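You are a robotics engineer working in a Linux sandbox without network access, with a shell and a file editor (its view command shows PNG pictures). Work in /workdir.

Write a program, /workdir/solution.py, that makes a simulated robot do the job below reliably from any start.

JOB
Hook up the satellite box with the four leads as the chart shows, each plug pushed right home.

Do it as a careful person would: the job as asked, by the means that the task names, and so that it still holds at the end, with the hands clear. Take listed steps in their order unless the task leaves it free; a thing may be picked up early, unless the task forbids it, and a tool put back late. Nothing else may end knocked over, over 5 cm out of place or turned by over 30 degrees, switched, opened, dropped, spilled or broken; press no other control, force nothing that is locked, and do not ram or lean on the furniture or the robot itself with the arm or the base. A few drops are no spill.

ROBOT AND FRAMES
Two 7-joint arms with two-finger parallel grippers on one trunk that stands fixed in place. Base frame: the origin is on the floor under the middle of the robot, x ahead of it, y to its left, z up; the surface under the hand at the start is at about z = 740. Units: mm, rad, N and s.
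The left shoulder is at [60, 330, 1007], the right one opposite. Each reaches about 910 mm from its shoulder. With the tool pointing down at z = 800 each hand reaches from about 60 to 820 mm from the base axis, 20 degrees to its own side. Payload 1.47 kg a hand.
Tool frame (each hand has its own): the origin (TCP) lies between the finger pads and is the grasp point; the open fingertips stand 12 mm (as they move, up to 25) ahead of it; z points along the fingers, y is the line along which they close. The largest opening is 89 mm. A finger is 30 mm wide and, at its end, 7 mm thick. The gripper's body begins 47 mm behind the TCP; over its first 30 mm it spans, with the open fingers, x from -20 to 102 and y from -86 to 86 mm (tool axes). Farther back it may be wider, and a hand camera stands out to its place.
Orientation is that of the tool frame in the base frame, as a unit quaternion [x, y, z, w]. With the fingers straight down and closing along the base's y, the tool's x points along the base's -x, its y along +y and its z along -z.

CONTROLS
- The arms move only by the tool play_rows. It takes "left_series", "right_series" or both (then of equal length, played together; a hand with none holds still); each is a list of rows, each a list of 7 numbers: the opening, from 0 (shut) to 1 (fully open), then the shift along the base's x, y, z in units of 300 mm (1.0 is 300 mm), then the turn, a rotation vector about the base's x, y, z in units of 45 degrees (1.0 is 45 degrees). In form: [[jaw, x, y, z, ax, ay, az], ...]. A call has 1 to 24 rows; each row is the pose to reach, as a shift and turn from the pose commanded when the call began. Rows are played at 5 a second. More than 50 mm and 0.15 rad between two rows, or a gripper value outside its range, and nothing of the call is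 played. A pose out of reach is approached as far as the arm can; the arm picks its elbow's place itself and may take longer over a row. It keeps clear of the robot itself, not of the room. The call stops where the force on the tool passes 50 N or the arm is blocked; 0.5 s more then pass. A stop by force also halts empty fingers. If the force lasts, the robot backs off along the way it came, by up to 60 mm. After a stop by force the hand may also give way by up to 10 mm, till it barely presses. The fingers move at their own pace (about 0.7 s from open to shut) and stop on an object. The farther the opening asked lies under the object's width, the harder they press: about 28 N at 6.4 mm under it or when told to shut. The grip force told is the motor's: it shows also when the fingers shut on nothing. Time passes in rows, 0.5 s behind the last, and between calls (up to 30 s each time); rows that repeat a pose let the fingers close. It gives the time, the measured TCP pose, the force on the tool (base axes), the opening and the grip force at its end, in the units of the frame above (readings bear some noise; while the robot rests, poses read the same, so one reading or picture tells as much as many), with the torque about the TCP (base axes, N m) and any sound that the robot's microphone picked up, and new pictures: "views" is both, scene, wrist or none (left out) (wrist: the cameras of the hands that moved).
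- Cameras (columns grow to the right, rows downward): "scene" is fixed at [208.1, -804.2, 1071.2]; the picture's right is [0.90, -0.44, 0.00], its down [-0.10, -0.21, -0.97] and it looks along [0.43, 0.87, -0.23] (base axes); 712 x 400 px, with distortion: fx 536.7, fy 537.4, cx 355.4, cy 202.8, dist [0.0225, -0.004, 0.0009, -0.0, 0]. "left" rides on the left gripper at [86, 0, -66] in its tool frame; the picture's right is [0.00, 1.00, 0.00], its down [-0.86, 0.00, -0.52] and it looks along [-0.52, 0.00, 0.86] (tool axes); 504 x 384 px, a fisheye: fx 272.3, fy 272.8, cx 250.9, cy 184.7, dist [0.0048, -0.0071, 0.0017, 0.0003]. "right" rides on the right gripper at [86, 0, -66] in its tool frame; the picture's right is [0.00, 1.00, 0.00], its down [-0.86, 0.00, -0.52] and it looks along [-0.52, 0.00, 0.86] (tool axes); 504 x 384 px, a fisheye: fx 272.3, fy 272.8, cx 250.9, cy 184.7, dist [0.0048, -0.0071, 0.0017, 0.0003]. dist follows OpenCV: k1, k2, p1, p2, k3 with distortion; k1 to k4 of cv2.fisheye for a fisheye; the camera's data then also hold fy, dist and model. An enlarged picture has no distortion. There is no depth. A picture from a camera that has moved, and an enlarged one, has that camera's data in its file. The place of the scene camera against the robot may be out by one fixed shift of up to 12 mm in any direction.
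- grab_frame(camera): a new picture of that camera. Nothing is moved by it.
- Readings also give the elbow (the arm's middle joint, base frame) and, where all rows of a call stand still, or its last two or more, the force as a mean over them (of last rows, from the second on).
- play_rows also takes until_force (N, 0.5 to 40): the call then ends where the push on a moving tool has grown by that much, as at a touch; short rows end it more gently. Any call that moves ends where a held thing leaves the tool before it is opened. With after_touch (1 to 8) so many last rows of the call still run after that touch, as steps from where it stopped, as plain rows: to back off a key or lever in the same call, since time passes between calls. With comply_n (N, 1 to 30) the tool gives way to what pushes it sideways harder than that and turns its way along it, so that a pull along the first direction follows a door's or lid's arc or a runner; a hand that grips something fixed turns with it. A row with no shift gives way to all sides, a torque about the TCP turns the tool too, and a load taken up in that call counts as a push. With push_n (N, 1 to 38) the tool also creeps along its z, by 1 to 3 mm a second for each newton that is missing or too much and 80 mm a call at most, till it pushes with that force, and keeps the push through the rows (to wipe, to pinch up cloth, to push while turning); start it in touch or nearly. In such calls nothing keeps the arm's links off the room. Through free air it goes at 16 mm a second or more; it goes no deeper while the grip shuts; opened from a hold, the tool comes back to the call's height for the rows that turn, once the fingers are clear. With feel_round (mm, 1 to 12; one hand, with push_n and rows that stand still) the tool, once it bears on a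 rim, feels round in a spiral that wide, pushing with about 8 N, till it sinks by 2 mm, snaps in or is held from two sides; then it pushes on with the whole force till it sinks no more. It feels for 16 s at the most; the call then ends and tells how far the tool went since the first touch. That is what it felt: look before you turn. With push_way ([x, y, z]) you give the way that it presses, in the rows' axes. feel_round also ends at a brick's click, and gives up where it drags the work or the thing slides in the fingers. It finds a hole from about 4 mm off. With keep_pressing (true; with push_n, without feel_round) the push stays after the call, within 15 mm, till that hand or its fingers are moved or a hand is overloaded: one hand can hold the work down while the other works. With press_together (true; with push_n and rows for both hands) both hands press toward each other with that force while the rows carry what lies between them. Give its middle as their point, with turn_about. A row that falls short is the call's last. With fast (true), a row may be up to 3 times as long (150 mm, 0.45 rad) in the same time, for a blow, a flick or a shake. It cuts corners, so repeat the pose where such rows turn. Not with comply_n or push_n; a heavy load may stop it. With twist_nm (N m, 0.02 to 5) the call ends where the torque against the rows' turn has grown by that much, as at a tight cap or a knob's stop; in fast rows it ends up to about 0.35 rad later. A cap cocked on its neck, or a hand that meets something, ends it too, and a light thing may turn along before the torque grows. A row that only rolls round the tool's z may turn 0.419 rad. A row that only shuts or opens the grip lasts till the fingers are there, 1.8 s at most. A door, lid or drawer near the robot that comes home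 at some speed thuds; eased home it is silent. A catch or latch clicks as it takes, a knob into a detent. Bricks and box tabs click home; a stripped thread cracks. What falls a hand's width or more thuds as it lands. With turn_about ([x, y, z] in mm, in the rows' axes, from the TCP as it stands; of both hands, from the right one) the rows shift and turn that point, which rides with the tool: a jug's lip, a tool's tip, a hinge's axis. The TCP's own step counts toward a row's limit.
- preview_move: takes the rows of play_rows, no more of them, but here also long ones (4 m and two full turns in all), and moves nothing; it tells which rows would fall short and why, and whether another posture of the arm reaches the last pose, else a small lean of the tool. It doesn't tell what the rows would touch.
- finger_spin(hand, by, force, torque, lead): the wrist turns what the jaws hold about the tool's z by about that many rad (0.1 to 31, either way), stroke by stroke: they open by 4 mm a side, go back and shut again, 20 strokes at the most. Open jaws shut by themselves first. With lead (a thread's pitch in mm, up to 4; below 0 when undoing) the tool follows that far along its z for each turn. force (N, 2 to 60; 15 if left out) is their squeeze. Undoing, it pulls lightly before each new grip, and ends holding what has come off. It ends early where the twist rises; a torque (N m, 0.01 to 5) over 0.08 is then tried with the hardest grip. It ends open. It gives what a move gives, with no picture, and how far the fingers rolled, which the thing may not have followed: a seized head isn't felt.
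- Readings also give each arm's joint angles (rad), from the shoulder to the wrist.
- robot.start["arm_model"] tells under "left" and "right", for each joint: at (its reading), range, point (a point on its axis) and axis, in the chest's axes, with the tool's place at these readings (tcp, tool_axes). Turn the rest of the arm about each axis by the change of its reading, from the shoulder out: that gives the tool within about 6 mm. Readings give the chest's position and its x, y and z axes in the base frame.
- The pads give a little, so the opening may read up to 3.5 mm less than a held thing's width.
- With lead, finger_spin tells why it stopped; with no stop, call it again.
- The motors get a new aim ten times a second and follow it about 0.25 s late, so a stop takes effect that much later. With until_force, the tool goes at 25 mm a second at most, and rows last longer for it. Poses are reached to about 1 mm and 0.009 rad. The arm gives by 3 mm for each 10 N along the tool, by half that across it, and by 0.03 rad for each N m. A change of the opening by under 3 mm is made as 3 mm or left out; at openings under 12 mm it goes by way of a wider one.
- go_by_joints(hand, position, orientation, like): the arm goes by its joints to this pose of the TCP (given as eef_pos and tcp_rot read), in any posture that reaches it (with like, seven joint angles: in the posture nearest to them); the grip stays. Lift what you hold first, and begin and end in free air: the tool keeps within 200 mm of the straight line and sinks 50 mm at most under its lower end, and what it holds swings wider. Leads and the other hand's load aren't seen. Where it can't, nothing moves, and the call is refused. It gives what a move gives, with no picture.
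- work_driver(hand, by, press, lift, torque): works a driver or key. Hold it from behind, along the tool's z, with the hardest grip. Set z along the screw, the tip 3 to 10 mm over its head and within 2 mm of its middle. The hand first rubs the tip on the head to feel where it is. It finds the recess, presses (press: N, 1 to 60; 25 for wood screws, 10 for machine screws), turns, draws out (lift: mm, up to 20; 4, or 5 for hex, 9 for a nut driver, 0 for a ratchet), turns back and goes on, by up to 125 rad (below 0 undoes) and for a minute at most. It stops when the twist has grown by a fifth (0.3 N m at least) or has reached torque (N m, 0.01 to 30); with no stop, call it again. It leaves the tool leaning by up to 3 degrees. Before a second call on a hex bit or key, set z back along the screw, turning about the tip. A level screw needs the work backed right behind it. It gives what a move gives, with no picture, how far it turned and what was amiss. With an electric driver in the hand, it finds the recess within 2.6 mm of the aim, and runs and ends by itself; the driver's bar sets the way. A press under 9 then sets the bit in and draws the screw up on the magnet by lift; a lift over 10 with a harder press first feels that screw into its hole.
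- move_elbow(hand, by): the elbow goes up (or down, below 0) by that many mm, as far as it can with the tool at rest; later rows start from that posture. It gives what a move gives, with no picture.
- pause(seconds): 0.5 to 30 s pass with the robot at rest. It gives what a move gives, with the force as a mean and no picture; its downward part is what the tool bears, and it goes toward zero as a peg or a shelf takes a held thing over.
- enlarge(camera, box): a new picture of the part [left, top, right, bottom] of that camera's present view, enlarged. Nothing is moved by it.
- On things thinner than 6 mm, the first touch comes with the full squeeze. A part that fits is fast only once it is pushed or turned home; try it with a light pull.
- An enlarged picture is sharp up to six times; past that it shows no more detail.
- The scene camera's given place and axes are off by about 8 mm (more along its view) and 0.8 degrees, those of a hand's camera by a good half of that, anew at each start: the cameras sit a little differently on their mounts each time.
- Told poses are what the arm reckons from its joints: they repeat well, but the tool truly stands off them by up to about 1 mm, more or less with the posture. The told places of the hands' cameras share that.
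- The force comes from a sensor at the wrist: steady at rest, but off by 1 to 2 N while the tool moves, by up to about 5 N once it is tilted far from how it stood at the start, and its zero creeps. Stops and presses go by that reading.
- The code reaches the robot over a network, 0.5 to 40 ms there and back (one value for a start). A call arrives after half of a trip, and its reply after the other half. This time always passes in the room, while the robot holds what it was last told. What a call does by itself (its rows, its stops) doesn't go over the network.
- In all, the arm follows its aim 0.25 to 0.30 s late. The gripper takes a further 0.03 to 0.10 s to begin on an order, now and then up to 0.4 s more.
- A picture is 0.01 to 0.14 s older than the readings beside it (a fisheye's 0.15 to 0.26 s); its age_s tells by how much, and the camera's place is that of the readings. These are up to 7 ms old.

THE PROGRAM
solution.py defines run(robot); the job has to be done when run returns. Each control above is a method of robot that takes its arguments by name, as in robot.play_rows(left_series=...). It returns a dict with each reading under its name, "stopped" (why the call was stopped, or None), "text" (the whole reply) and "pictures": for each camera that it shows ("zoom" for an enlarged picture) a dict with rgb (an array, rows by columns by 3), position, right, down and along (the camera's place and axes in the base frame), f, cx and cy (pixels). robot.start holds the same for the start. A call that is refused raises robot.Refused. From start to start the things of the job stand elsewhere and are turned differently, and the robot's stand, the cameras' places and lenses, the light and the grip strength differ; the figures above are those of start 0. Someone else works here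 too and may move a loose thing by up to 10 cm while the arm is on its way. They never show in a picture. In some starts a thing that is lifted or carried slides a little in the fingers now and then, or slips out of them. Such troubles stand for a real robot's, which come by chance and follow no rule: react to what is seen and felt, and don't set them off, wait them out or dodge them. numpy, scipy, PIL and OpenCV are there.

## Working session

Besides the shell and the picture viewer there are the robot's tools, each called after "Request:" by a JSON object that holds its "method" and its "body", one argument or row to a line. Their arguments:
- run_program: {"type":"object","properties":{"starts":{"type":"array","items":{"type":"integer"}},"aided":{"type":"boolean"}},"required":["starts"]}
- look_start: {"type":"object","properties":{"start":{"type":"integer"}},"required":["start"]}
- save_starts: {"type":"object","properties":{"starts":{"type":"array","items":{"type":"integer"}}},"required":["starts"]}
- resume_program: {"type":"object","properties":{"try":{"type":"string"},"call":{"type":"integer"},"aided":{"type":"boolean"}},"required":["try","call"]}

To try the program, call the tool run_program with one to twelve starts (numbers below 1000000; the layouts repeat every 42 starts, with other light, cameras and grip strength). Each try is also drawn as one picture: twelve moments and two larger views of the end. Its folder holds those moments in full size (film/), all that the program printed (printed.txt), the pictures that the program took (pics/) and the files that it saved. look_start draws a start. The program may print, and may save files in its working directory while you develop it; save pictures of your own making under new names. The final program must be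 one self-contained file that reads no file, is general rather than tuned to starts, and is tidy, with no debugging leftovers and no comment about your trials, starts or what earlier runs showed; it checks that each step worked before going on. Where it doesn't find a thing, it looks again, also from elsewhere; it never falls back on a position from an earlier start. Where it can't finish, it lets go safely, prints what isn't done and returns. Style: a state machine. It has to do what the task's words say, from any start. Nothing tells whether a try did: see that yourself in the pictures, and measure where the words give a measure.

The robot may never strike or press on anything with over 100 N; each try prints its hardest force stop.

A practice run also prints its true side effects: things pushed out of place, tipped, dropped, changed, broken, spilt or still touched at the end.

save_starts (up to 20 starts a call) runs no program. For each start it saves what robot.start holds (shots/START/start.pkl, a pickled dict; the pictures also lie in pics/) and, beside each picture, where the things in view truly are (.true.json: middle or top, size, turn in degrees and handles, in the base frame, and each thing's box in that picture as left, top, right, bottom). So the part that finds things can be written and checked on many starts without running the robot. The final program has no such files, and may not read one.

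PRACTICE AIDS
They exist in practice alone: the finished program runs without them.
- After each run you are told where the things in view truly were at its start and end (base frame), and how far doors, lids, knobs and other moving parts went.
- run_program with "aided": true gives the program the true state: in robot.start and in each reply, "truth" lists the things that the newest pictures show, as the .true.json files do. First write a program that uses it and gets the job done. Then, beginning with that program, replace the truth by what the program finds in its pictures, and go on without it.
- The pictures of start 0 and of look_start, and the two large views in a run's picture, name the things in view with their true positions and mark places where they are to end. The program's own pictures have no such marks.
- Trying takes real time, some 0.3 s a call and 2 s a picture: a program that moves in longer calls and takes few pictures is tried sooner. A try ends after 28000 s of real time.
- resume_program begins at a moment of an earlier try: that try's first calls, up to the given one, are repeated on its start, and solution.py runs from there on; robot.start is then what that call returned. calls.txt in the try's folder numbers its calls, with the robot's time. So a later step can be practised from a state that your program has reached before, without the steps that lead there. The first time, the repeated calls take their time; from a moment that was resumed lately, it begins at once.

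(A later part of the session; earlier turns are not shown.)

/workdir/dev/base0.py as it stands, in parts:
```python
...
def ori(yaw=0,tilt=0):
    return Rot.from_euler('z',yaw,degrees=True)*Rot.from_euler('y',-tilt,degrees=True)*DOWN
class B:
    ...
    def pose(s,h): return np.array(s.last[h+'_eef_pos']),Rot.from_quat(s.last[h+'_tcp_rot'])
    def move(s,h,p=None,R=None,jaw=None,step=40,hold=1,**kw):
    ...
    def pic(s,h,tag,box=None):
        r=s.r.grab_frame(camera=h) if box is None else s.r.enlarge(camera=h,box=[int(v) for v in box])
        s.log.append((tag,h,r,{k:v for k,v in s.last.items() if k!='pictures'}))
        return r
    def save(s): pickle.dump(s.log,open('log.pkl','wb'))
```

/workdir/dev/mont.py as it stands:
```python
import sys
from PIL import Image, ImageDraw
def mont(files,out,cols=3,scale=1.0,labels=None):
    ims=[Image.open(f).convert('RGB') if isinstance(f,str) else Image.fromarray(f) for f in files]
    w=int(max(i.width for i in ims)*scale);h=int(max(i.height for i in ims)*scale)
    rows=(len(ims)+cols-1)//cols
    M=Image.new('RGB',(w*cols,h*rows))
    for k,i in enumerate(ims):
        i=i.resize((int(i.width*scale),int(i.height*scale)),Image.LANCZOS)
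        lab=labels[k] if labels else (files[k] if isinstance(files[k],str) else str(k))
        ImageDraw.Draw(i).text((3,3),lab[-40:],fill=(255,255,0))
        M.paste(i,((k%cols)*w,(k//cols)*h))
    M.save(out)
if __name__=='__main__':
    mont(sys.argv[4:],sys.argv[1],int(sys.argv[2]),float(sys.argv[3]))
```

View /workdir/v/a.png

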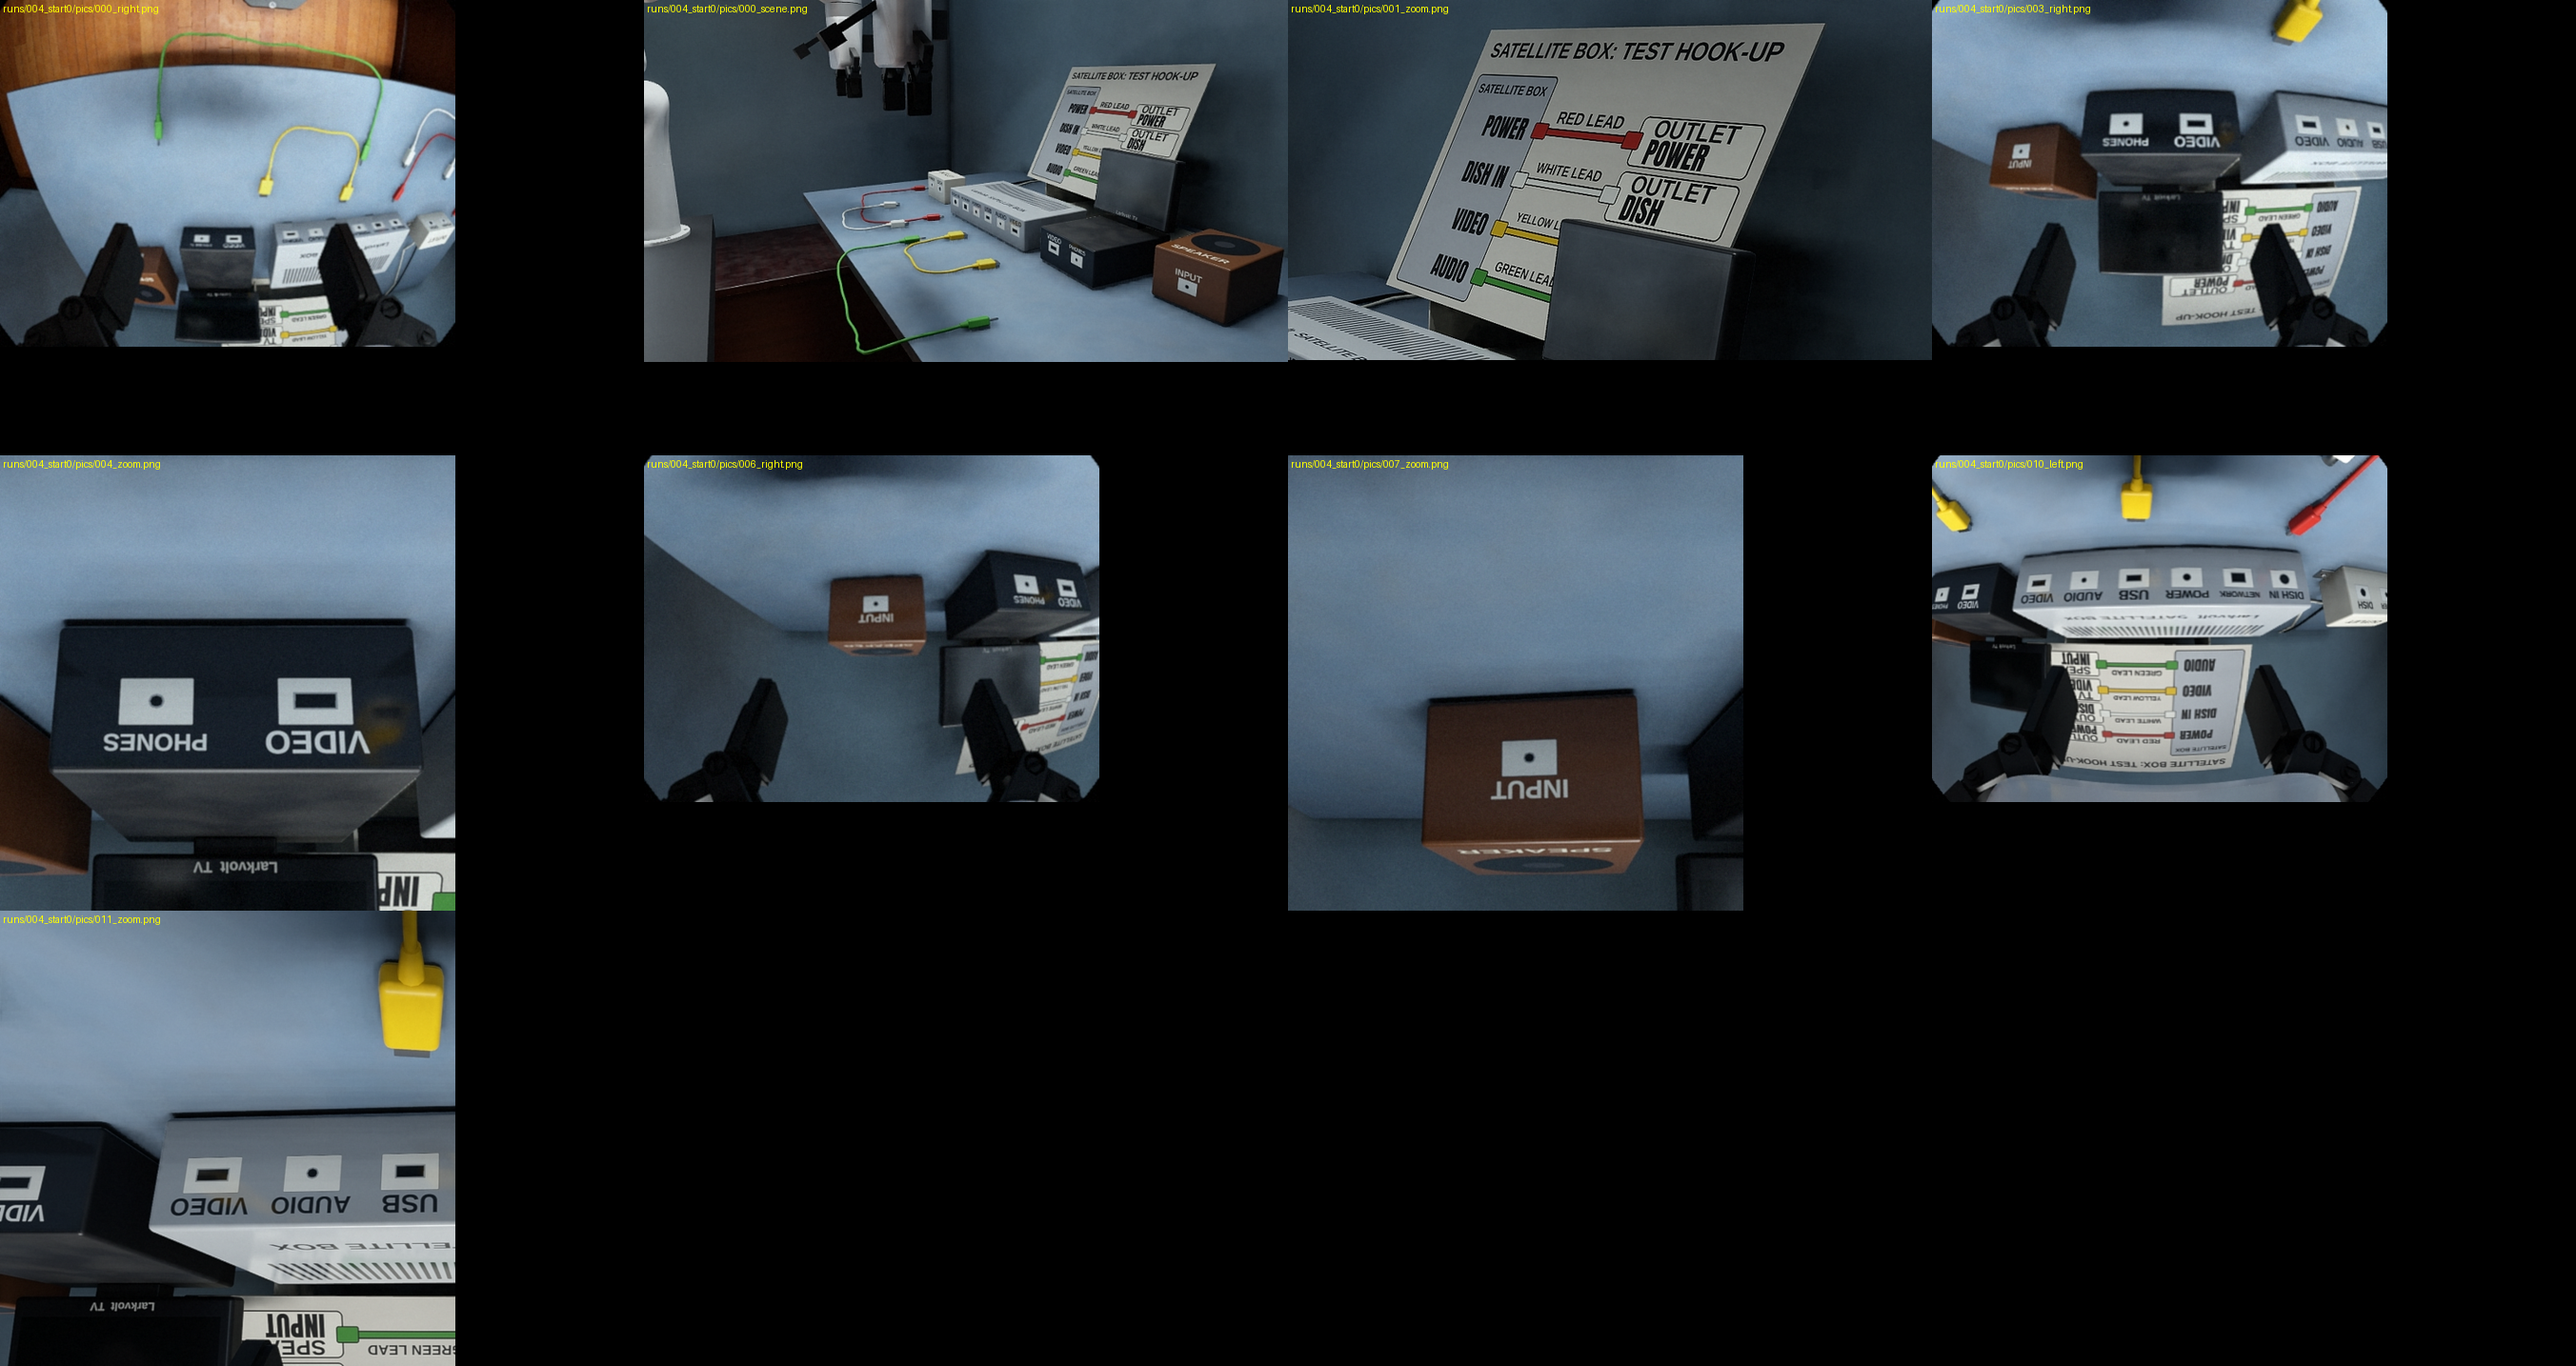

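View /workdir/v/b.png

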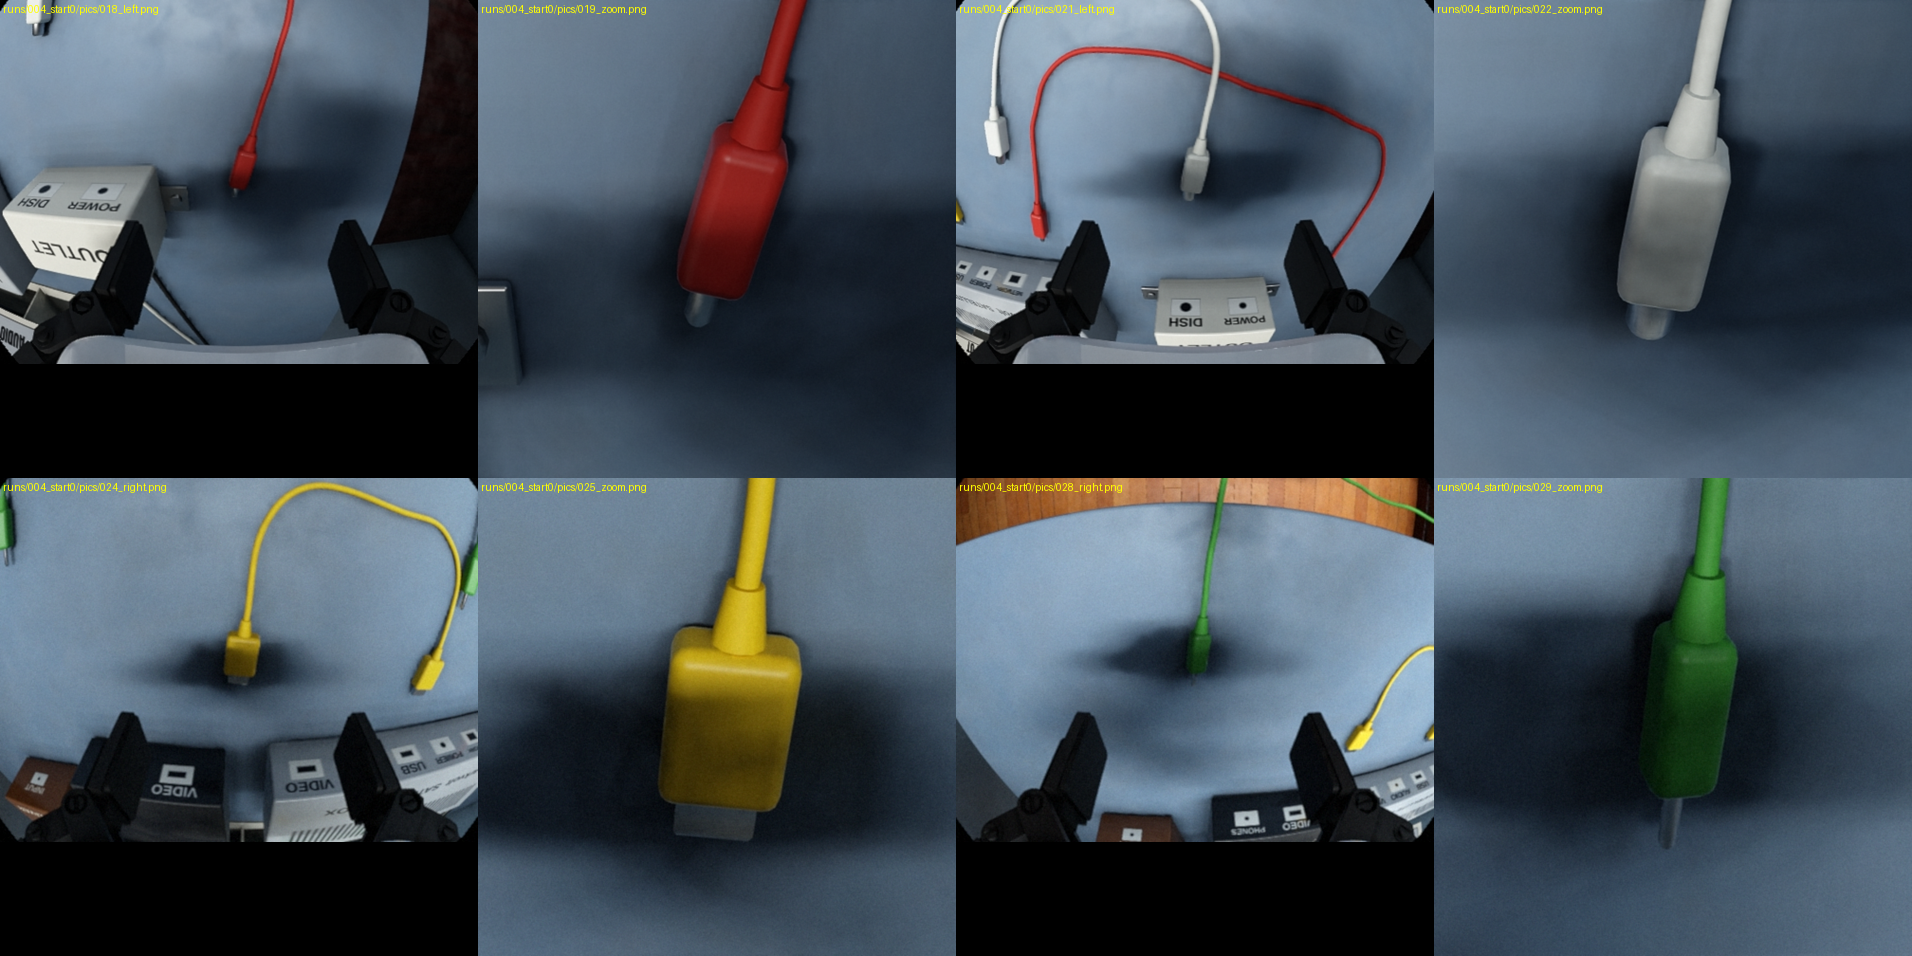

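```bash
cd /workdir; cat >> dev/base0.py <<'E'
CAMP=np.array([86.,0,-66]); A=np.radians(31.15)
CAMR=np.array([[0,1,0],[-np.cos(A),0,-np.sin(A)],[-np.sin(A),0,np.cos(A)]]).T
def fish(b,h,P):
    p,R=b.pose(h); v=CAMR.T@(R.inv().apply(np.array(P,float)-p)-CAMP)
    r=np.hypot(v[0],v[1]); t=np.arctan2(r,v[2]); return np.array([250.9,184.7])+272.5*t*v[:2]/max(r,1e-9)
def zoom(b,h,P,half,tag):
    u=fish(b,h,P); r=b.pic(h,tag,[u[0]-half,u[1]-half,u[0]+half,u[1]+half]); z=r['pictures']['zoom']
    print(tag,u.round(1),half,z['f'],z['cx'],z['cy'],z['rgb'].shape,r['text'][:40])
def aim(P,yaw,tilt,dist):
    R=ori(yaw,tilt); c=np.array(P)-dist*R.apply(CAMR[:,2]); return c-R.apply(CAMP),R
E
cat dev/base0.py > solution.py; cat >> solution.py <<'E'
def run(robot):
    b=B(robot)
    views=[(0,30,220),(25,35,220),(-25,35,220),(0,10,200),(0,45,300)]
    for h,name,P in (('right','tv',(684,-200,775)),('right','spk',(756,-376,775)),('right','boxR',(673,-10,772)),('left','out',(700,335,772)),('left','boxL',(669,125,772))):
        if name=='out': b.move('right',[450,-300,900],ori(0,0))
        for v in views:
            b.move(h,*aim(P,*v),hold=3)
            zoom(b,h,P,int(272*85/v[2]),name)
    b.move('left',[450,300,950],ori(0,0))
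    for tilt,jaw in ((0,88),(0,40),(0,30),(0,20),(0,12),(15,12),(30,12),(45,12)):
        b.move('right',[500,-200,775],ori(0,tilt),jaw=jaw,hold=4)
        r=b.move('right',[500,-200,745],step=1.5,until_force=4)
        print('TOUCH',tilt,jaw,r['right_eef_pos'],r['right_force'],r['right_ft_torque'])
        if tilt==0 and jaw==12: b.pic('scene','grip',[200,160,460,350]); print(r['text'])
        b.move('right',[500,-200,775])
    b.save()
E
```

```text
(no output)
```

Request:
{"method": "run_program", "body": {
  "starts": [0],
  "aided": true
}}

```text
start 0: the program ran to its end; ended at 108 s after 77 calls; force stops 0; side effects: none; picture: runs/005_start0/film.png
truly, at the start (base frame, mm): red lead middle [531.0, 350.0, 742.0]; red plug middle [685.0, 458.0, 746.0], turned -105.0 degrees; red plug middle [609.0, 178.0, 746.0], turned -105.0 degrees; white lead middle [455.0, 260.0, 744.0]; white plug middle [553.0, 321.0, 748.0], turned -101.0 degrees; white plug middle [521.0, 166.0, 747.0], turned -101.0 degrees; yellow lead middle [510.0, -28.0, 743.0]; yellow plug middle [601.0, 42.0, 746.0], turned -95.0 degrees; yellow plug middle [583.0, -116.0, 746.0], turned -96.0 degrees; green lead middle [379.0, -105.0, 717.0]; green plug middle [515.0, 56.0, 748.0], turned -94.0 degrees; green plug middle [480.0, -289.0, 748.0], turned -97.0 degrees; portable television middle [766.0, -200.0, 835.0], turned -90.0 degrees; satellite box middle [746.0, 60.0, 772.0], turned -88.0 degrees
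truly, at the end (base frame, mm): red lead middle [531.0, 350.0, 742.0]; red plug middle [685.0, 458.0, 746.0], turned -105.0 degrees; red plug middle [609.0, 178.0, 746.0], turned -105.0 degrees; white lead middle [455.0, 260.0, 744.0]; white plug middle [553.0, 321.0, 748.0], turned -101.0 degrees; white plug middle [521.0, 166.0, 747.0], turned -101.0 degrees; yellow lead middle [510.0, -28.0, 743.0]; yellow plug middle [601.0, 42.0, 746.0], turned -95.0 degrees; yellow plug middle [583.0, -116.0, 746.0], turned -96.0 degrees; green lead middle [379.0, -105.0, 717.0]; green plug middle [515.0, 56.0, 748.0], turned -94.0 degrees; green plug middle [480.0, -289.0, 748.0], turned -97.0 degrees; portable television middle [766.0, -200.0, 835.0], turned -90.0 degrees; satellite box middle [746.0, 60.0, 772.0], turned -88.0 degrees; speaker middle [826.0, -368.0, 780.0], turned -83.0 degrees
left_eef_pos: [449.3, 299.6, 949.6]
left_tcp_rot: [-0.002, 1.0, -0.001, 0.002]
left_force: [-0.1, 0.0, 0.1]
left_ft_torque: [-0.01, -0.02, -0.02]
left_grip_width: 88.8
left_grip_force: 0.1
left_joint angles: [1.484, -0.81, -1.161, 2.297, -0.756, 1.321, -2.438]
left_elbow: [90.9, 530.9, 1224.1]
right_eef_pos: [500.1, -199.8, 765.3]
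right_tcp_rot: [0.0, 1.0, -0.003, -0.001]
right_force: [-0.1, 0.3, 0.3]
right_ft_torque: [-0.05, -0.04, 0.0]
right_grip_width: 11.9
right_grip_force: 0.0
right_joint angles: [0.197, 0.326, 0.089, 2.283, -0.07, 0.538, -2.801]
right_elbow: [200.0, -296.7, 1267.9]
right joints allow a turn about the tool's z of: [6.283, -0.873]
chest position: [0.1, 0.1, 1007.0]
chest axes: [[1.0, 0.0, 0.0], [0.0, 1.0, 0.0], [0.0, 0.0, 1.0]]
stopped in row 9 (right hand): the force on the tool changed by as much as was asked; the commanded pose now lies on the row's line, as far along as the tool got
right -> [ 500. -200.  775.] got [499.7, -199.9, 775.1] F [-0.3, 0.0, -0.1] w 11.9 None
right -> [ 500. -200.  775.] got [500.5, -200.0, 775.0] F [-0.4, -0.1, -0.3] w 11.9 None
right -> [ 500. -200.  745.] got [500.5, -200.0, 768.3] F [-0.2, -0.4, -0.2] w 11.9 stopped in row 7 (right hand): the force on the tool changed by as much as was asked; the commanded pose now lies on the row's line, as far along as the tool got
TOUCH 15 12 [500.5, -200.0, 768.3] [-0.2, -0.4, -0.2] [0.05, -0.04, 0.03]
right -> [ 500. -200.  775.] got [499.8, -200.0, 775.0] F [-0.5, 0.0, -0.3] w 11.9 None
right -> [ 500. -200.  775.] got [499.5, -200.3, 775.1] F [-0.6, 0.0, -0.1] w 11.9 None
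right -> [ 500. -200.  745.] got [500.3, -200.5, 769.5] F [-0.4, -0.2, -0.1] w 11.9 stopped in row 6 (right hand): the force on the tool changed by as much as was asked; the commanded pose now lies on the row's line, as far along as the tool got
TOUCH 30 12 [500.3, -200.5, 769.5] [-0.4, -0.2, -0.1] [0.01, -0.07, 0.04]
right -> [ 500. -200.  775.] got [500.4, -199.7, 775.0] F [-0.5, -0.2, -0.1] w 11.9 None
right -> [ 500. -200.  775.] got [499.7, -199.7, 774.3] F [-0.4, -0.5, -0.3] w 11.9 None
right -> [ 500. -200.  745.] got [499.2, -199.9, 768.6] F [-0.7, -0.2, 0.4] w 11.9 stopped in row 7 (right hand): the force on the tool changed by as much as was asked; the commanded pose now lies on the row's line, as far along as the tool got
TOUCH 45 12 [499.2, -199.9, 768.6] [-0.7, -0.2, 0.4] [-0.01, -0.06, 0.03]
right -> [ 500. -200.  775.] got [500.2, -200.4, 774.6] F [-0.5, -0.4, -0.1] w 11.9 None
```

```bash
cd /workdir; grep -E "TOUCH|^(tv|spk|box|out)|->" runs/005_start0/printed.txt | cut -c1-130 | awk 'NR<14 || /TOUCH/'; python3 dev/mont.py v/a.png 7 0.5 $(ls runs/005_start0/pics/*zoom.png | head -25); ls runs/005_start0/pics/*zoom.png | tail -1
```

```text
right -> [ 598.8 -200.   867. ] got [598.7, -199.8, 866.7] F [0.1, -0.2, -0.2] w 88.8 None
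tv [250.9 185. ] 105 587.9 254.2 250.9 (504, 504, 3) 2.16 times; it has an f, cx and cy of it
right -> [ 599.8 -239.3  859.2] got [599.8, -239.8, 859.6] F [0.4, -0.3, 0.0] w 88.8 None
tv [251.6 184.3] 105 587.5 251.5 253.6 (504, 504, 3) 2.16 times; it has an f, cx and cy of it
right -> [ 599.8 -160.7  859.2] got [599.9, -160.5, 859.4] F [0.0, -0.1, 0.0] w 88.8 None
tv [250.1 185. ] 105 587.9 254.2 250.9 (504, 504, 3) 2.16 times; it has an f, cx and cy of it
right -> [ 648.5 -200.   875.5] got [648.4, -199.8, 874.9] F [-0.2, 0.0, -0.1] w 88.8 None
tv [250.8 184.9] 115 524.4 254.0 253.4 (504, 504, 3) 1.93 times; it has an f, cx and cy of it
right -> [ 500.2 -200.   861. ] got [500.3, -200.4, 860.8] F [-0.4, -0.1, -0.2] w 88.8 None
tv [251.3 185.5] 77 843.6 251.4 250.8 (504, 504, 3) 3.10 times; it has an f, cx and cy of it
right -> [ 670.8 -376.   867. ] got [670.5, -375.5, 867.3] F [-0.2, -0.3, 0.1] w 88.8 None
spk [250.4 184.1] 105 587.9 254.2 253.6 (504, 504, 3) 2.16 times; it has an f, cx and cy of it
right -> [ 671.8 -415.3  859.2] got [672.1, -415.4, 860.1] F [-0.4, 0.0, -0.1] w 88.8 None
TOUCH 0 88 [499.9, -199.8, 752.6] [-1.7, -0.9, 5.4] [-0.04, -0.18, -0.04]
TOUCH 0 40 [500.7, -200.0, 764.3] [0.1, -0.4, 0.2] [0.06, -0.02, 0.01]
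TOUCH 0 30 [499.7, -199.8, 765.1] [-0.6, -0.2, 0.2] [0.01, -0.1, 0.01]
TOUCH 0 20 [500.1, -199.8, 765.2] [-0.4, -0.1, 0.4] [0.01, -0.07, 0.0]
TOUCH 0 12 [500.1, -199.8, 765.3] [-0.1, 0.3, 0.3] [-0.05, -0.04, 0.0]
TOUCH 15 12 [500.5, -200.0, 768.3] [-0.2, -0.4, -0.2] [0.05, -0.04, 0.03]
TOUCH 30 12 [500.3, -200.5, 769.5] [-0.4, -0.2, -0.1] [0.01, -0.07, 0.04]
TOUCH 45 12 [499.2, -199.9, 768.6] [-0.7, -0.2, 0.4] [-0.01, -0.06, 0.03]
runs/005_start0/pics/081_zoom.png
```

View /workdir/v/a.png

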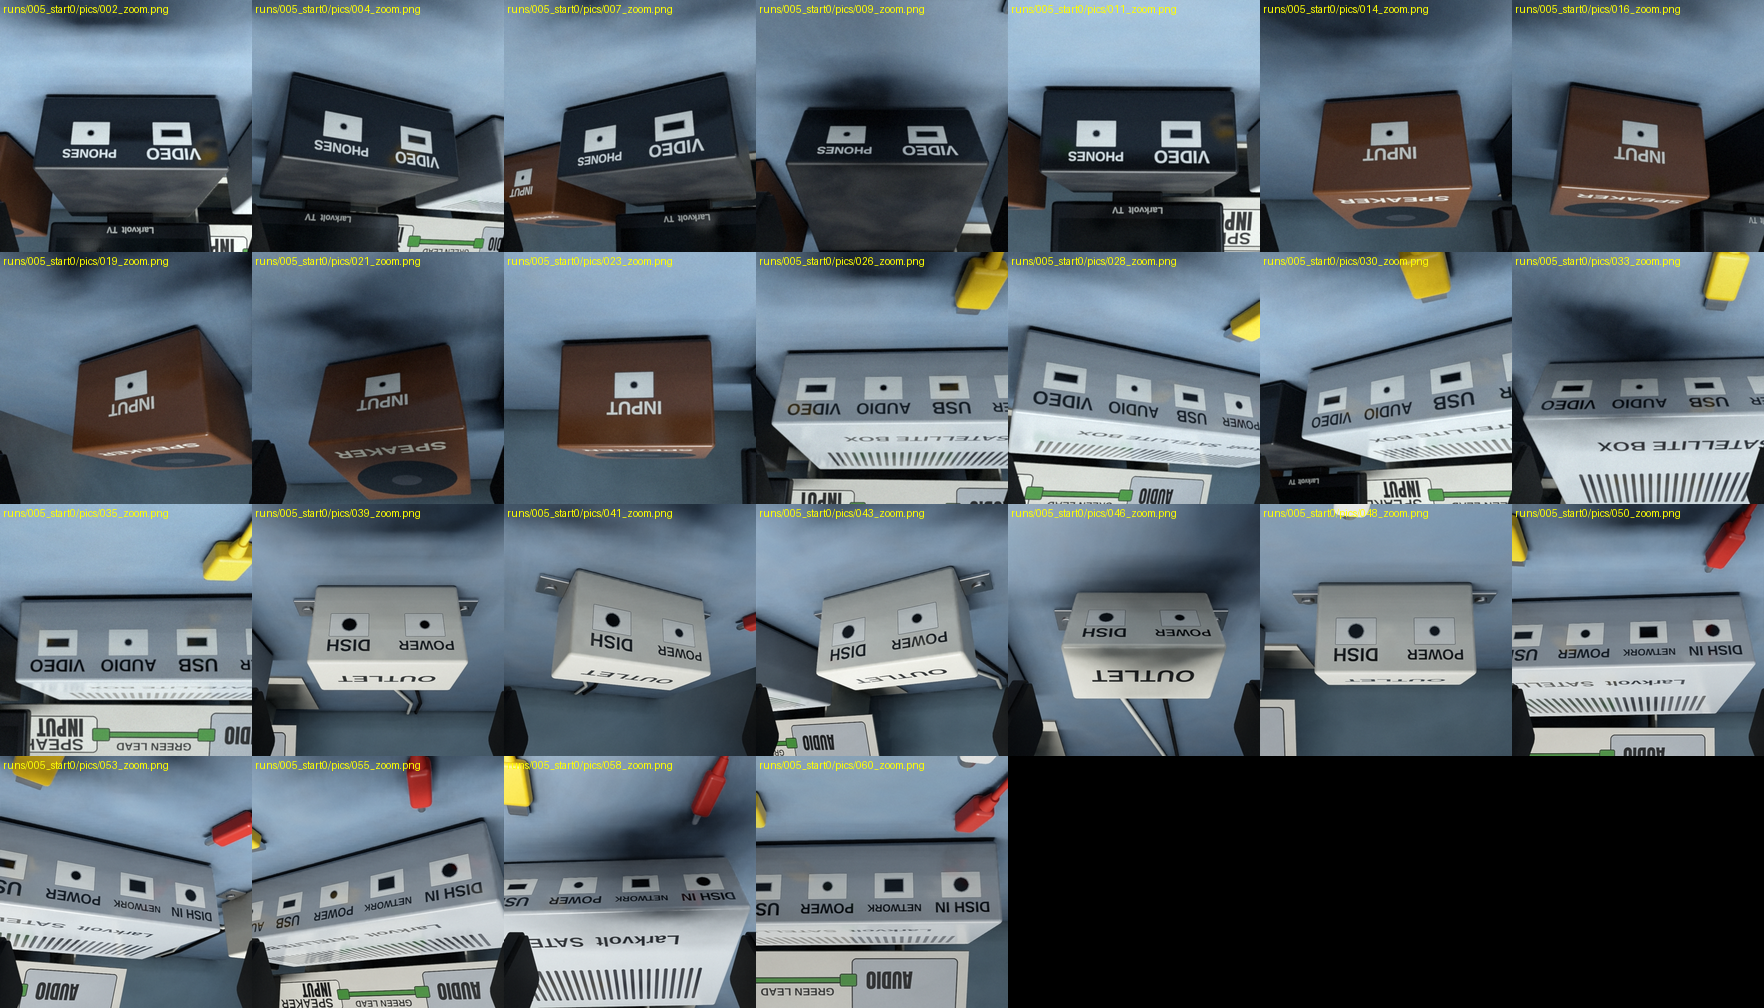

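```bash
cd /workdir; cat > dev/ba0.py <<'E'
import pickle,numpy as np,cv2,sys
sys.path.insert(0,'dev')
from mont import mont
from scipy.spatial.transform import Rotation as Rot
from scipy.optimize import least_squares
L=[l for l in pickle.load(open('runs/005_start0/log.pkl','rb')) if l[1]!='scene']
def cam(z,d):
    R=np.array([z['right'],z['down'],z['along']]).T
    return z['position']+R@d[:3],R@Rot.from_rotvec(d[3:]).as_matrix()
def proj(z,d,P):
    p,R=cam(z,d); v=(P-p)@R
    return v[...,:2]/v[...,2:]*z['f']+[z['cx'],z['cy']]
clicks={'tv':[[(90,132),(172,132)],[(343,126),(416,139)],[(600,138),(673,126)],[(846,133),(927,133)],[(1096,133),(1181,133)]],
'spk':[[(1389,133)],[(1640,133)],[(130,384)],[(382,384)],[(633,384)]],
'boxR':[[(816,388),(883,387),(949,386)],[(1066,377),(1134,388),(1190,397)],[(1332,400),(1386,390),(1450,377)],[(1572,388),(1638,386),(1703,385)],[(58,642),(128,642),(198,641)]],
'out':[[(349,624),(424,624)],[(612,620),(679,632)],[(848,631),(917,618)],[(1105,617),(1179,617)],[(1356,631),(1434,630)]],
'boxL':[[(1585,633),(1648,632),(1712,630)],[(75,875),(137,885),(191,895)],[(333,894),(386,883),(450,870)],[(578,884),(640,883),(703,881)],[(827,886),(893,885),(961,884)]]}
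obs=[];names=[];cnt={}
for tag,h,r,st in L:
    k=cnt.get(tag,0);cnt[tag]=k+1
    z=r['pictures']['zoom']; g=cv2.cvtColor(z['rgb'],cv2.COLOR_RGB2GRAY).astype(float)
    for j,c in enumerate(clicks[tag][k]):
        u=int(c[0]%252*2);v=int(c[1]%252*2)
        w=cv2.resize(g[v-25:v+26,u-35:u+36],None,fx=5,fy=5,interpolation=cv2.INTER_CUBIC)
        th=(w[127,177]+np.percentile(w,80))/2
        n,lab,stt,ce=cv2.connectedComponentsWithStats((w<th).astype(np.uint8))
        c=(ce[lab[127,177]]-2)/5+[u-35,v-25]
        if (tag,j) not in names:names.append((tag,j))
        obs.append((z,h,names.index((tag,j)),c))
P0={'tv':(684,-200,775),'spk':(756,-376,775),'boxR':(673,-10,772),'out':(700,335,772),'boxL':(669,125,772)}
x0=np.r_[np.zeros(12),np.array([P0[n[0]] for n in names],float).ravel()]
def res(x):
    P=x[12:].reshape(-1,3)
    return np.r_[np.concatenate([proj(z,x[:6] if h=='left' else x[6:12],P[i])-c for z,h,i,c in obs])/0.5,x[:12]/np.array([3,3,3,.006,.006,.006]*2)]
s=least_squares(res,x0)
np.set_printoptions(precision=2,suppress=True,linewidth=150)
print(s.x[:3],np.degrees(s.x[3:6]),s.x[6:9],np.degrees(s.x[9:12]))
C=np.sqrt(np.diag(np.linalg.inv(s.jac.T@s.jac)));print(C[:3],np.degrees(C[3:6]))
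P=s.x[12:].reshape(-1,3)
for n,p in zip(names,P):print(n,p)
print('rms px',np.sqrt(np.mean(s.fun[:-12]**2))*.5, np.abs(s.fun[:-12]).max()*.5)
ims=[]
for idx,tag,yaw in ((0,'tv',0),(5,'spk',7),(10,'boxR',2),(15,'out',0),(20,'boxL',2)):
    z=L[idx][2]['pictures']['zoom'];h=L[idx][1]
    c=np.mean([p for n,p in zip(names,P) if n[0]==tag],0); a=np.radians(yaw)
    U,V=np.meshgrid(np.arange(-450,451)/5,np.arange(-225,226)/5)
    W=c+U[...,None]*[np.sin(a),-np.cos(a),0]+V[...,None]*[0,0,-1]
    m=proj(z,s.x[:6] if h=='left' else s.x[6:12],W).astype(np.float32)
    im=cv2.remap(z['rgb'],m[...,0],m[...,1],cv2.INTER_CUBIC)
    im[25::50,::50]=(255,0,0);im[26::50,::50]=(255,0,0);im[25::50,1::50]=(255,0,0)
    ims.append(im)
mont(ims,'v/a.png',2,1)
# mount nominal
for tag,h,r,st in L[::5]:
    z=r['pictures']['zoom'];Rt=Rot.from_quat(st[h+'_tcp_rot'])
    print(h,Rt.inv().apply(z['position']-st[h+'_eef_pos']),Rt.inv().apply(z['along']).round(4).tolist(),Rt.inv().apply(z['right']).round(4).tolist())
E
python3 dev/ba0.py
```

```text
[-0.12  0.54 -1.66] [ 0.36 -0.11  0.18] [-0.05 -3.64  2.14] [-0.08 -0.18 -0.06]
[0.36 0.37 1.64] [0.07 0.06 0.31]
('tv', 0) [ 685.23 -228.36  775.7 ]
('tv', 1) [ 685.05 -167.81  776.09]
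('spk', 0) [ 757.14 -374.92  775.79]
('boxR', 0) [675.25 -60.89 775.66]
('boxR', 1) [672.86 -10.6  776.09]
('boxR', 2) [670.87  37.53 776.42]
('out', 0) [684.23 313.74 774.31]
('out', 1) [684.22 366.9  774.54]
('boxL', 0) [668.4   84.7  773.85]
('boxL', 1) [666.77 131.93 773.95]
('boxL', 2) [665.   179.15 774.13]
rms px 0.4694726409826369 1.6725606659890673
right [ 86.88  -0.28 -66.71] [-0.5163, 0.0011, 0.8564] [-0.001, 1.0, -0.002]
right [ 87.09  -0.1  -66.68] [-0.5175, -0.0002, 0.8556] [-0.0015, 1.0, -0.0007]
right [ 87.13  -0.11 -67.09] [-0.5165, -0.0008, 0.8563] [-0.0023, 1.0, -0.0005]
left [ 85.9   -0.58 -66.15] [-0.5168, 0.0018, 0.8561] [-0.0, 1.0, -0.0021]
left [ 86.2   -0.05 -66.09] [-0.5176, -0.0013, 0.8556] [-0.0017, 1.0, 0.0004]
```

View /workdir/v/a.png

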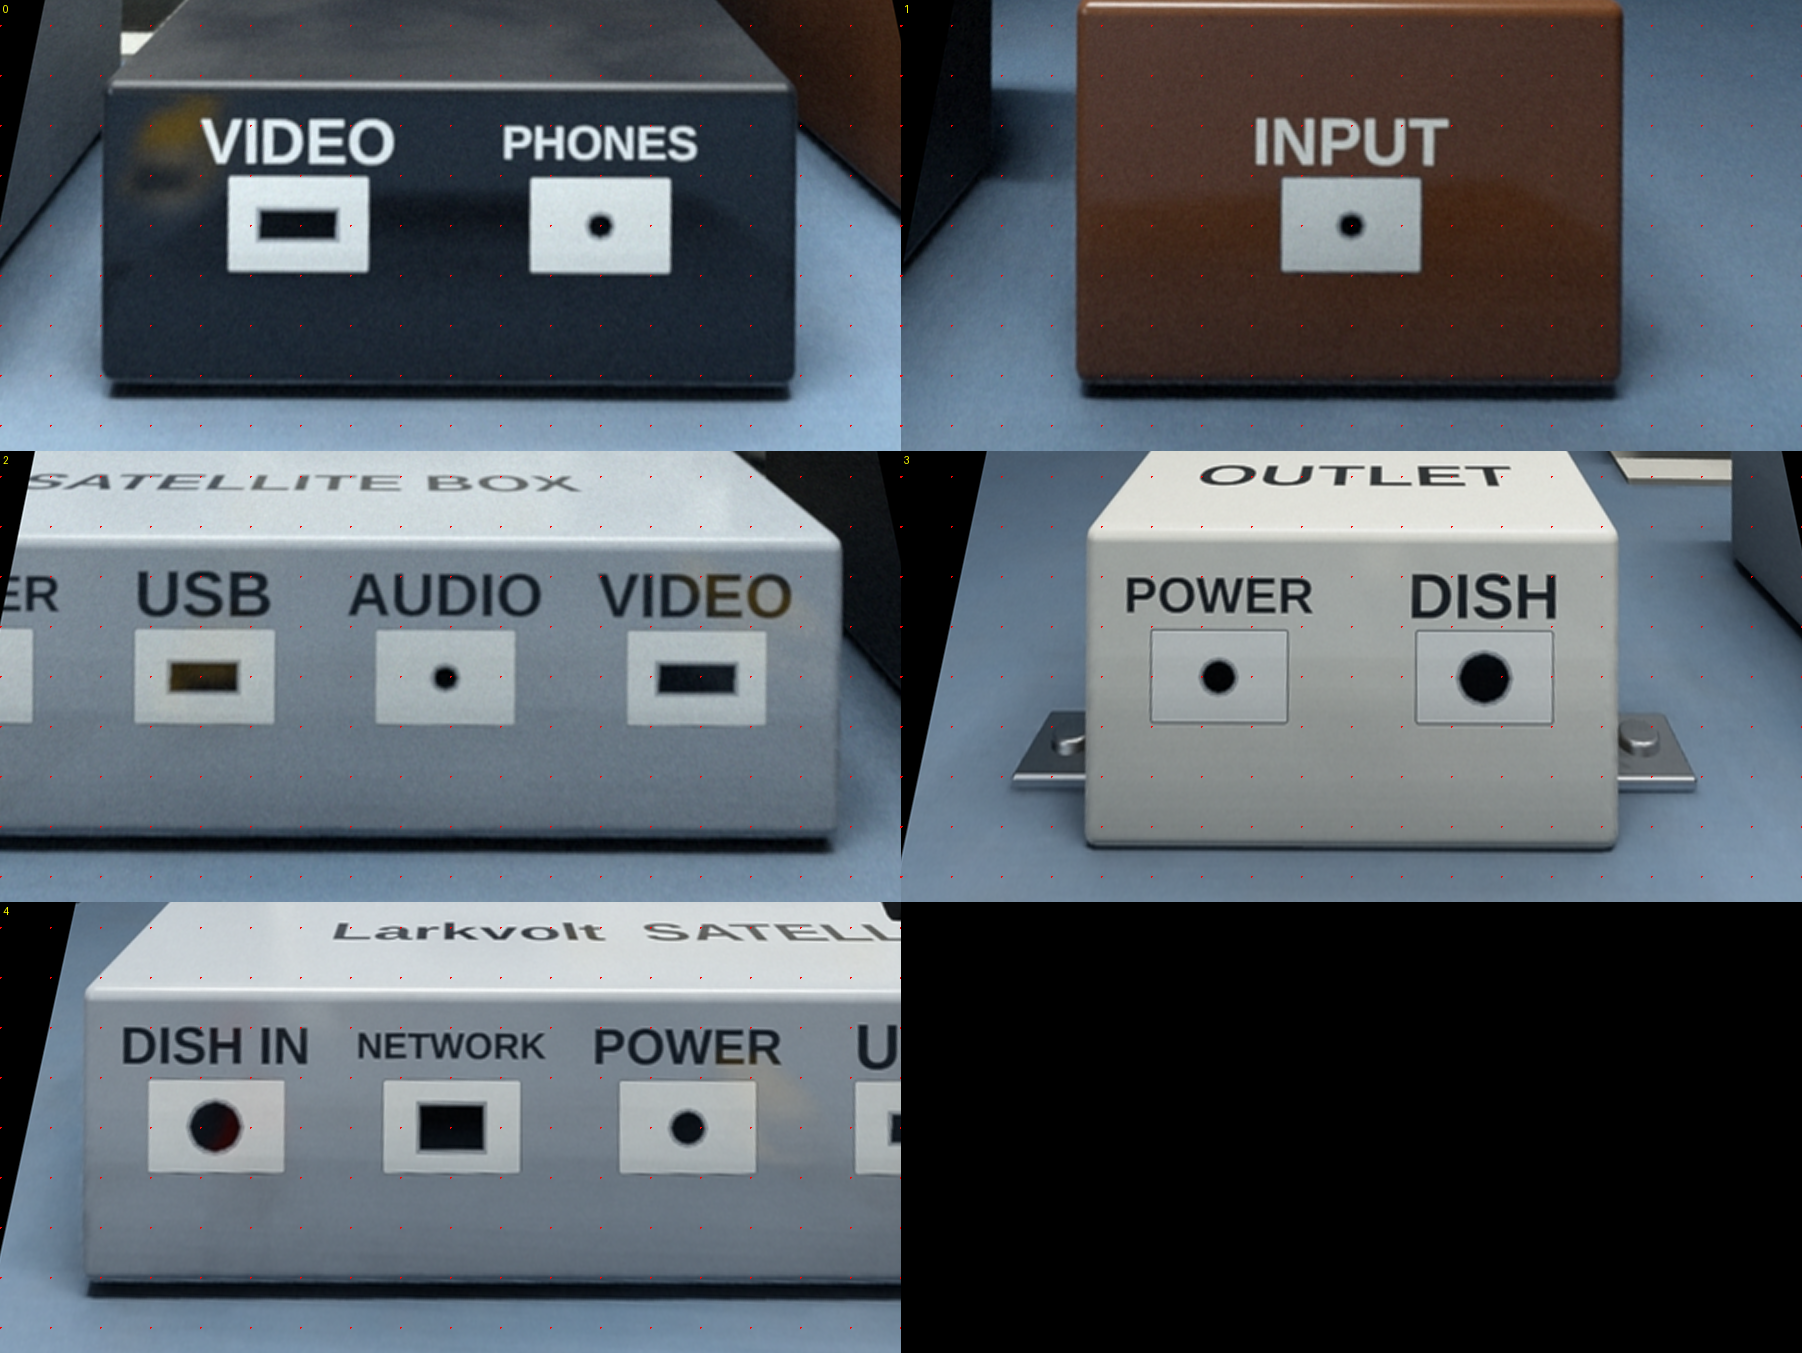

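View /workdir/runs/005_start0/pics/081_zoom.png

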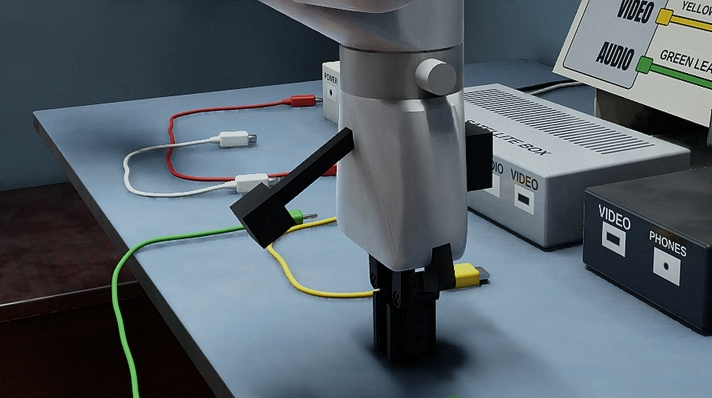

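```bash
cd /workdir; python3 - <<'E'
s=open('dev/ba0.py').read()
s=s.replace("Rot.from_rotvec(d[3:])","Rot.from_rotvec(d[3:6])").replace("*z['f']+","*z['f']*(1+d[6]+np.array([0,d[7]]))+")
s=s.replace("x[:6]","x[:8]").replace("x[6:12]","x[8:16]").replace("zeros(12)","zeros(16)").replace("x[12:]","x[16:]").replace("x[:12]","x[:16]").replace(".006]*2",".006,.02,.005]*2").replace("[:-12]","[:-16]")
s=s.replace("print(s.x[:3],np.degrees(s.x[3:6]),s.x[6:9],np.degrees(s.x[9:12]))","sc=np.array([1,1,1,57.3,57.3,57.3,100,100]);print(s.x[:8]*sc,s.x[8:16]*sc)").replace("print(C[:3],np.degrees(C[3:6]))","print(C[:8]*sc)")
s=s[:s.index("# mount nominal")]
s+='''
L4=pickle.load(open('runs/004_start0/log.pkl','rb'))
for tag,h,r,st in L4:
    if tag!='boxz':continue
    z=r['pictures']['zoom'];a=np.radians(2.05);c=P[names.index(('boxL',0))]
    U,V=np.meshgrid(np.arange(-700,1001)/5,np.arange(-45,46)/5)
    W=c+U[...,None]*[np.sin(a),-np.cos(a),0]+V[...,None]*[0,0,-1]
    m=proj(z,s.x[:8],W).astype(np.float32)
    im=cv2.remap(z['rgb'],m[...,0],m[...,1],cv2.INTER_CUBIC).mean(2)
    n,lab,stt,ce=cv2.connectedComponentsWithStats((im<80).astype(np.uint8))
    for k in range(1,n):
        if 200<stt[k,4]<5000: print((ce[k]-[700,45])/5,stt[k,2:4]/5)
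'''
open('dev/ba0.py','w').write(s)
E
python3 dev/ba0.py
```

```text
[-0.09  0.73 -1.73  0.37 -0.1   0.18  2.08  0.03] [-0.06 -4.07  2.4  -0.09 -0.2  -0.06 -2.81  0.01]
[0.36 0.4  1.64 0.07 0.06 0.31 1.75 0.45]
('tv', 0) [ 685.09 -229.23  775.46]
('tv', 1) [ 684.92 -167.    775.86]
('spk', 0) [ 757.11 -375.    775.49]
('boxR', 0) [675.04 -62.35 775.54]
('boxR', 1) [672.79 -10.7  775.89]
('boxR', 2) [670.59  38.72 776.29]
('out', 0) [684.59 314.19 774.36]
('out', 1) [684.59 366.36 774.58]
('boxL', 0) [668.55  85.53 773.87]
('boxL', 1) [666.87 131.84 774.01]
('boxL', 2) [665.26 178.17 774.13]
rms px 0.4501578084600249 1.5296866747743252
[47.84 -2.89] [13.   5.6]
[141.44  -2.68] [14.8  5.6]
[93.69 -2.74] [4.4 4.4]
[-133.65   -1.39] [16.  18.2]
[-90.32  -3.05] [10.   9.8]
[-44.19  -2.93] [12.6  8.8]
[ 1.92 -2.86] [6.4 6.4]
```

```bash
cd /workdir; cat dev/base0.py > solution.py; cat >> solution.py <<'E'
def tr(r,name):
    return [(t['centre'],t['yaw'],t['tilt']) for t in r.get('truth',[]) if name in t['name'] and 'yaw' in t]
def run(robot):
    b=B(robot)
    for h,name,x,y,yaw,z in (('left','red',609,178,-15,746.5),('left','white',553,321,-11,748),('right','green',480,-289,-7,747.5),('right','yellow',583,-116,-6,746)):
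        for v in ((yaw,-31,170),(yaw+50*(1 if h=='right' else -1),15,190)):
            b.move(h,*aim((x,y,z),*v),hold=3); zoom(b,h,(x,y,z),50,name)
        if name=='white': b.move('left',[450,300,950],ori(0,0))
    h='right'
    a=np.radians(-6); d=np.array([np.cos(a),np.sin(a),0])
    g=np.array([583,-116,0])+d*(24.5-9-4-15)
    b.move(h,g+[0,0,800],ori(-6,0),jaw=36,hold=3)
    b.move(h,g+[0,0,766.5],step=10,hold=2)
    b.move(h,jaw=0,hold=4)
    zoom(b,h,g+[0,0,746],70,'held')
    b.move(h,g+[0,0,810],step=15,hold=2)
    S=np.array([685,-168.1,775.]); off=np.array([-28,0,20.5])
    b.move(h,S+off+[-10,0,0],ori(0,0),step=20,hold=3)
    r=b.pic(h,'pre');print(tr(r,'yellow plug'),tr(r,'tele'))
    zoom(b,h,S+[-28,0,0],70,'pre')
    r=b.move(h,S+off+[10,0,0],ori(0,0),step=1,until_force=5,views='both');print(tr(r,'yellow plug'),tr(r,'tele'))
    r=b.move(h,hold=5,push_n=30,feel_round=3,push_way=[1,0,0],views='both');print(r['text']);print(tr(r,'yellow plug'),tr(r,'tele'))
    zoom(b,h,S+[-18,0,0],70,'in')
    r=b.move(h,hold=15,push_n=36,push_way=[1,0,0],views='both');print(r['text']);print(tr(r,'yellow plug'),tr(r,'tele'))
    b.move(h,jaw=36,hold=3)
    r=b.move(h,b.pose(h)[0]+[0,0,60],views='both');print(tr(r,'yellow plug'),tr(r,'tele'))
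    zoom(b,h,S,70,'after')
    b.save()
E
```

```text
(no output)
```

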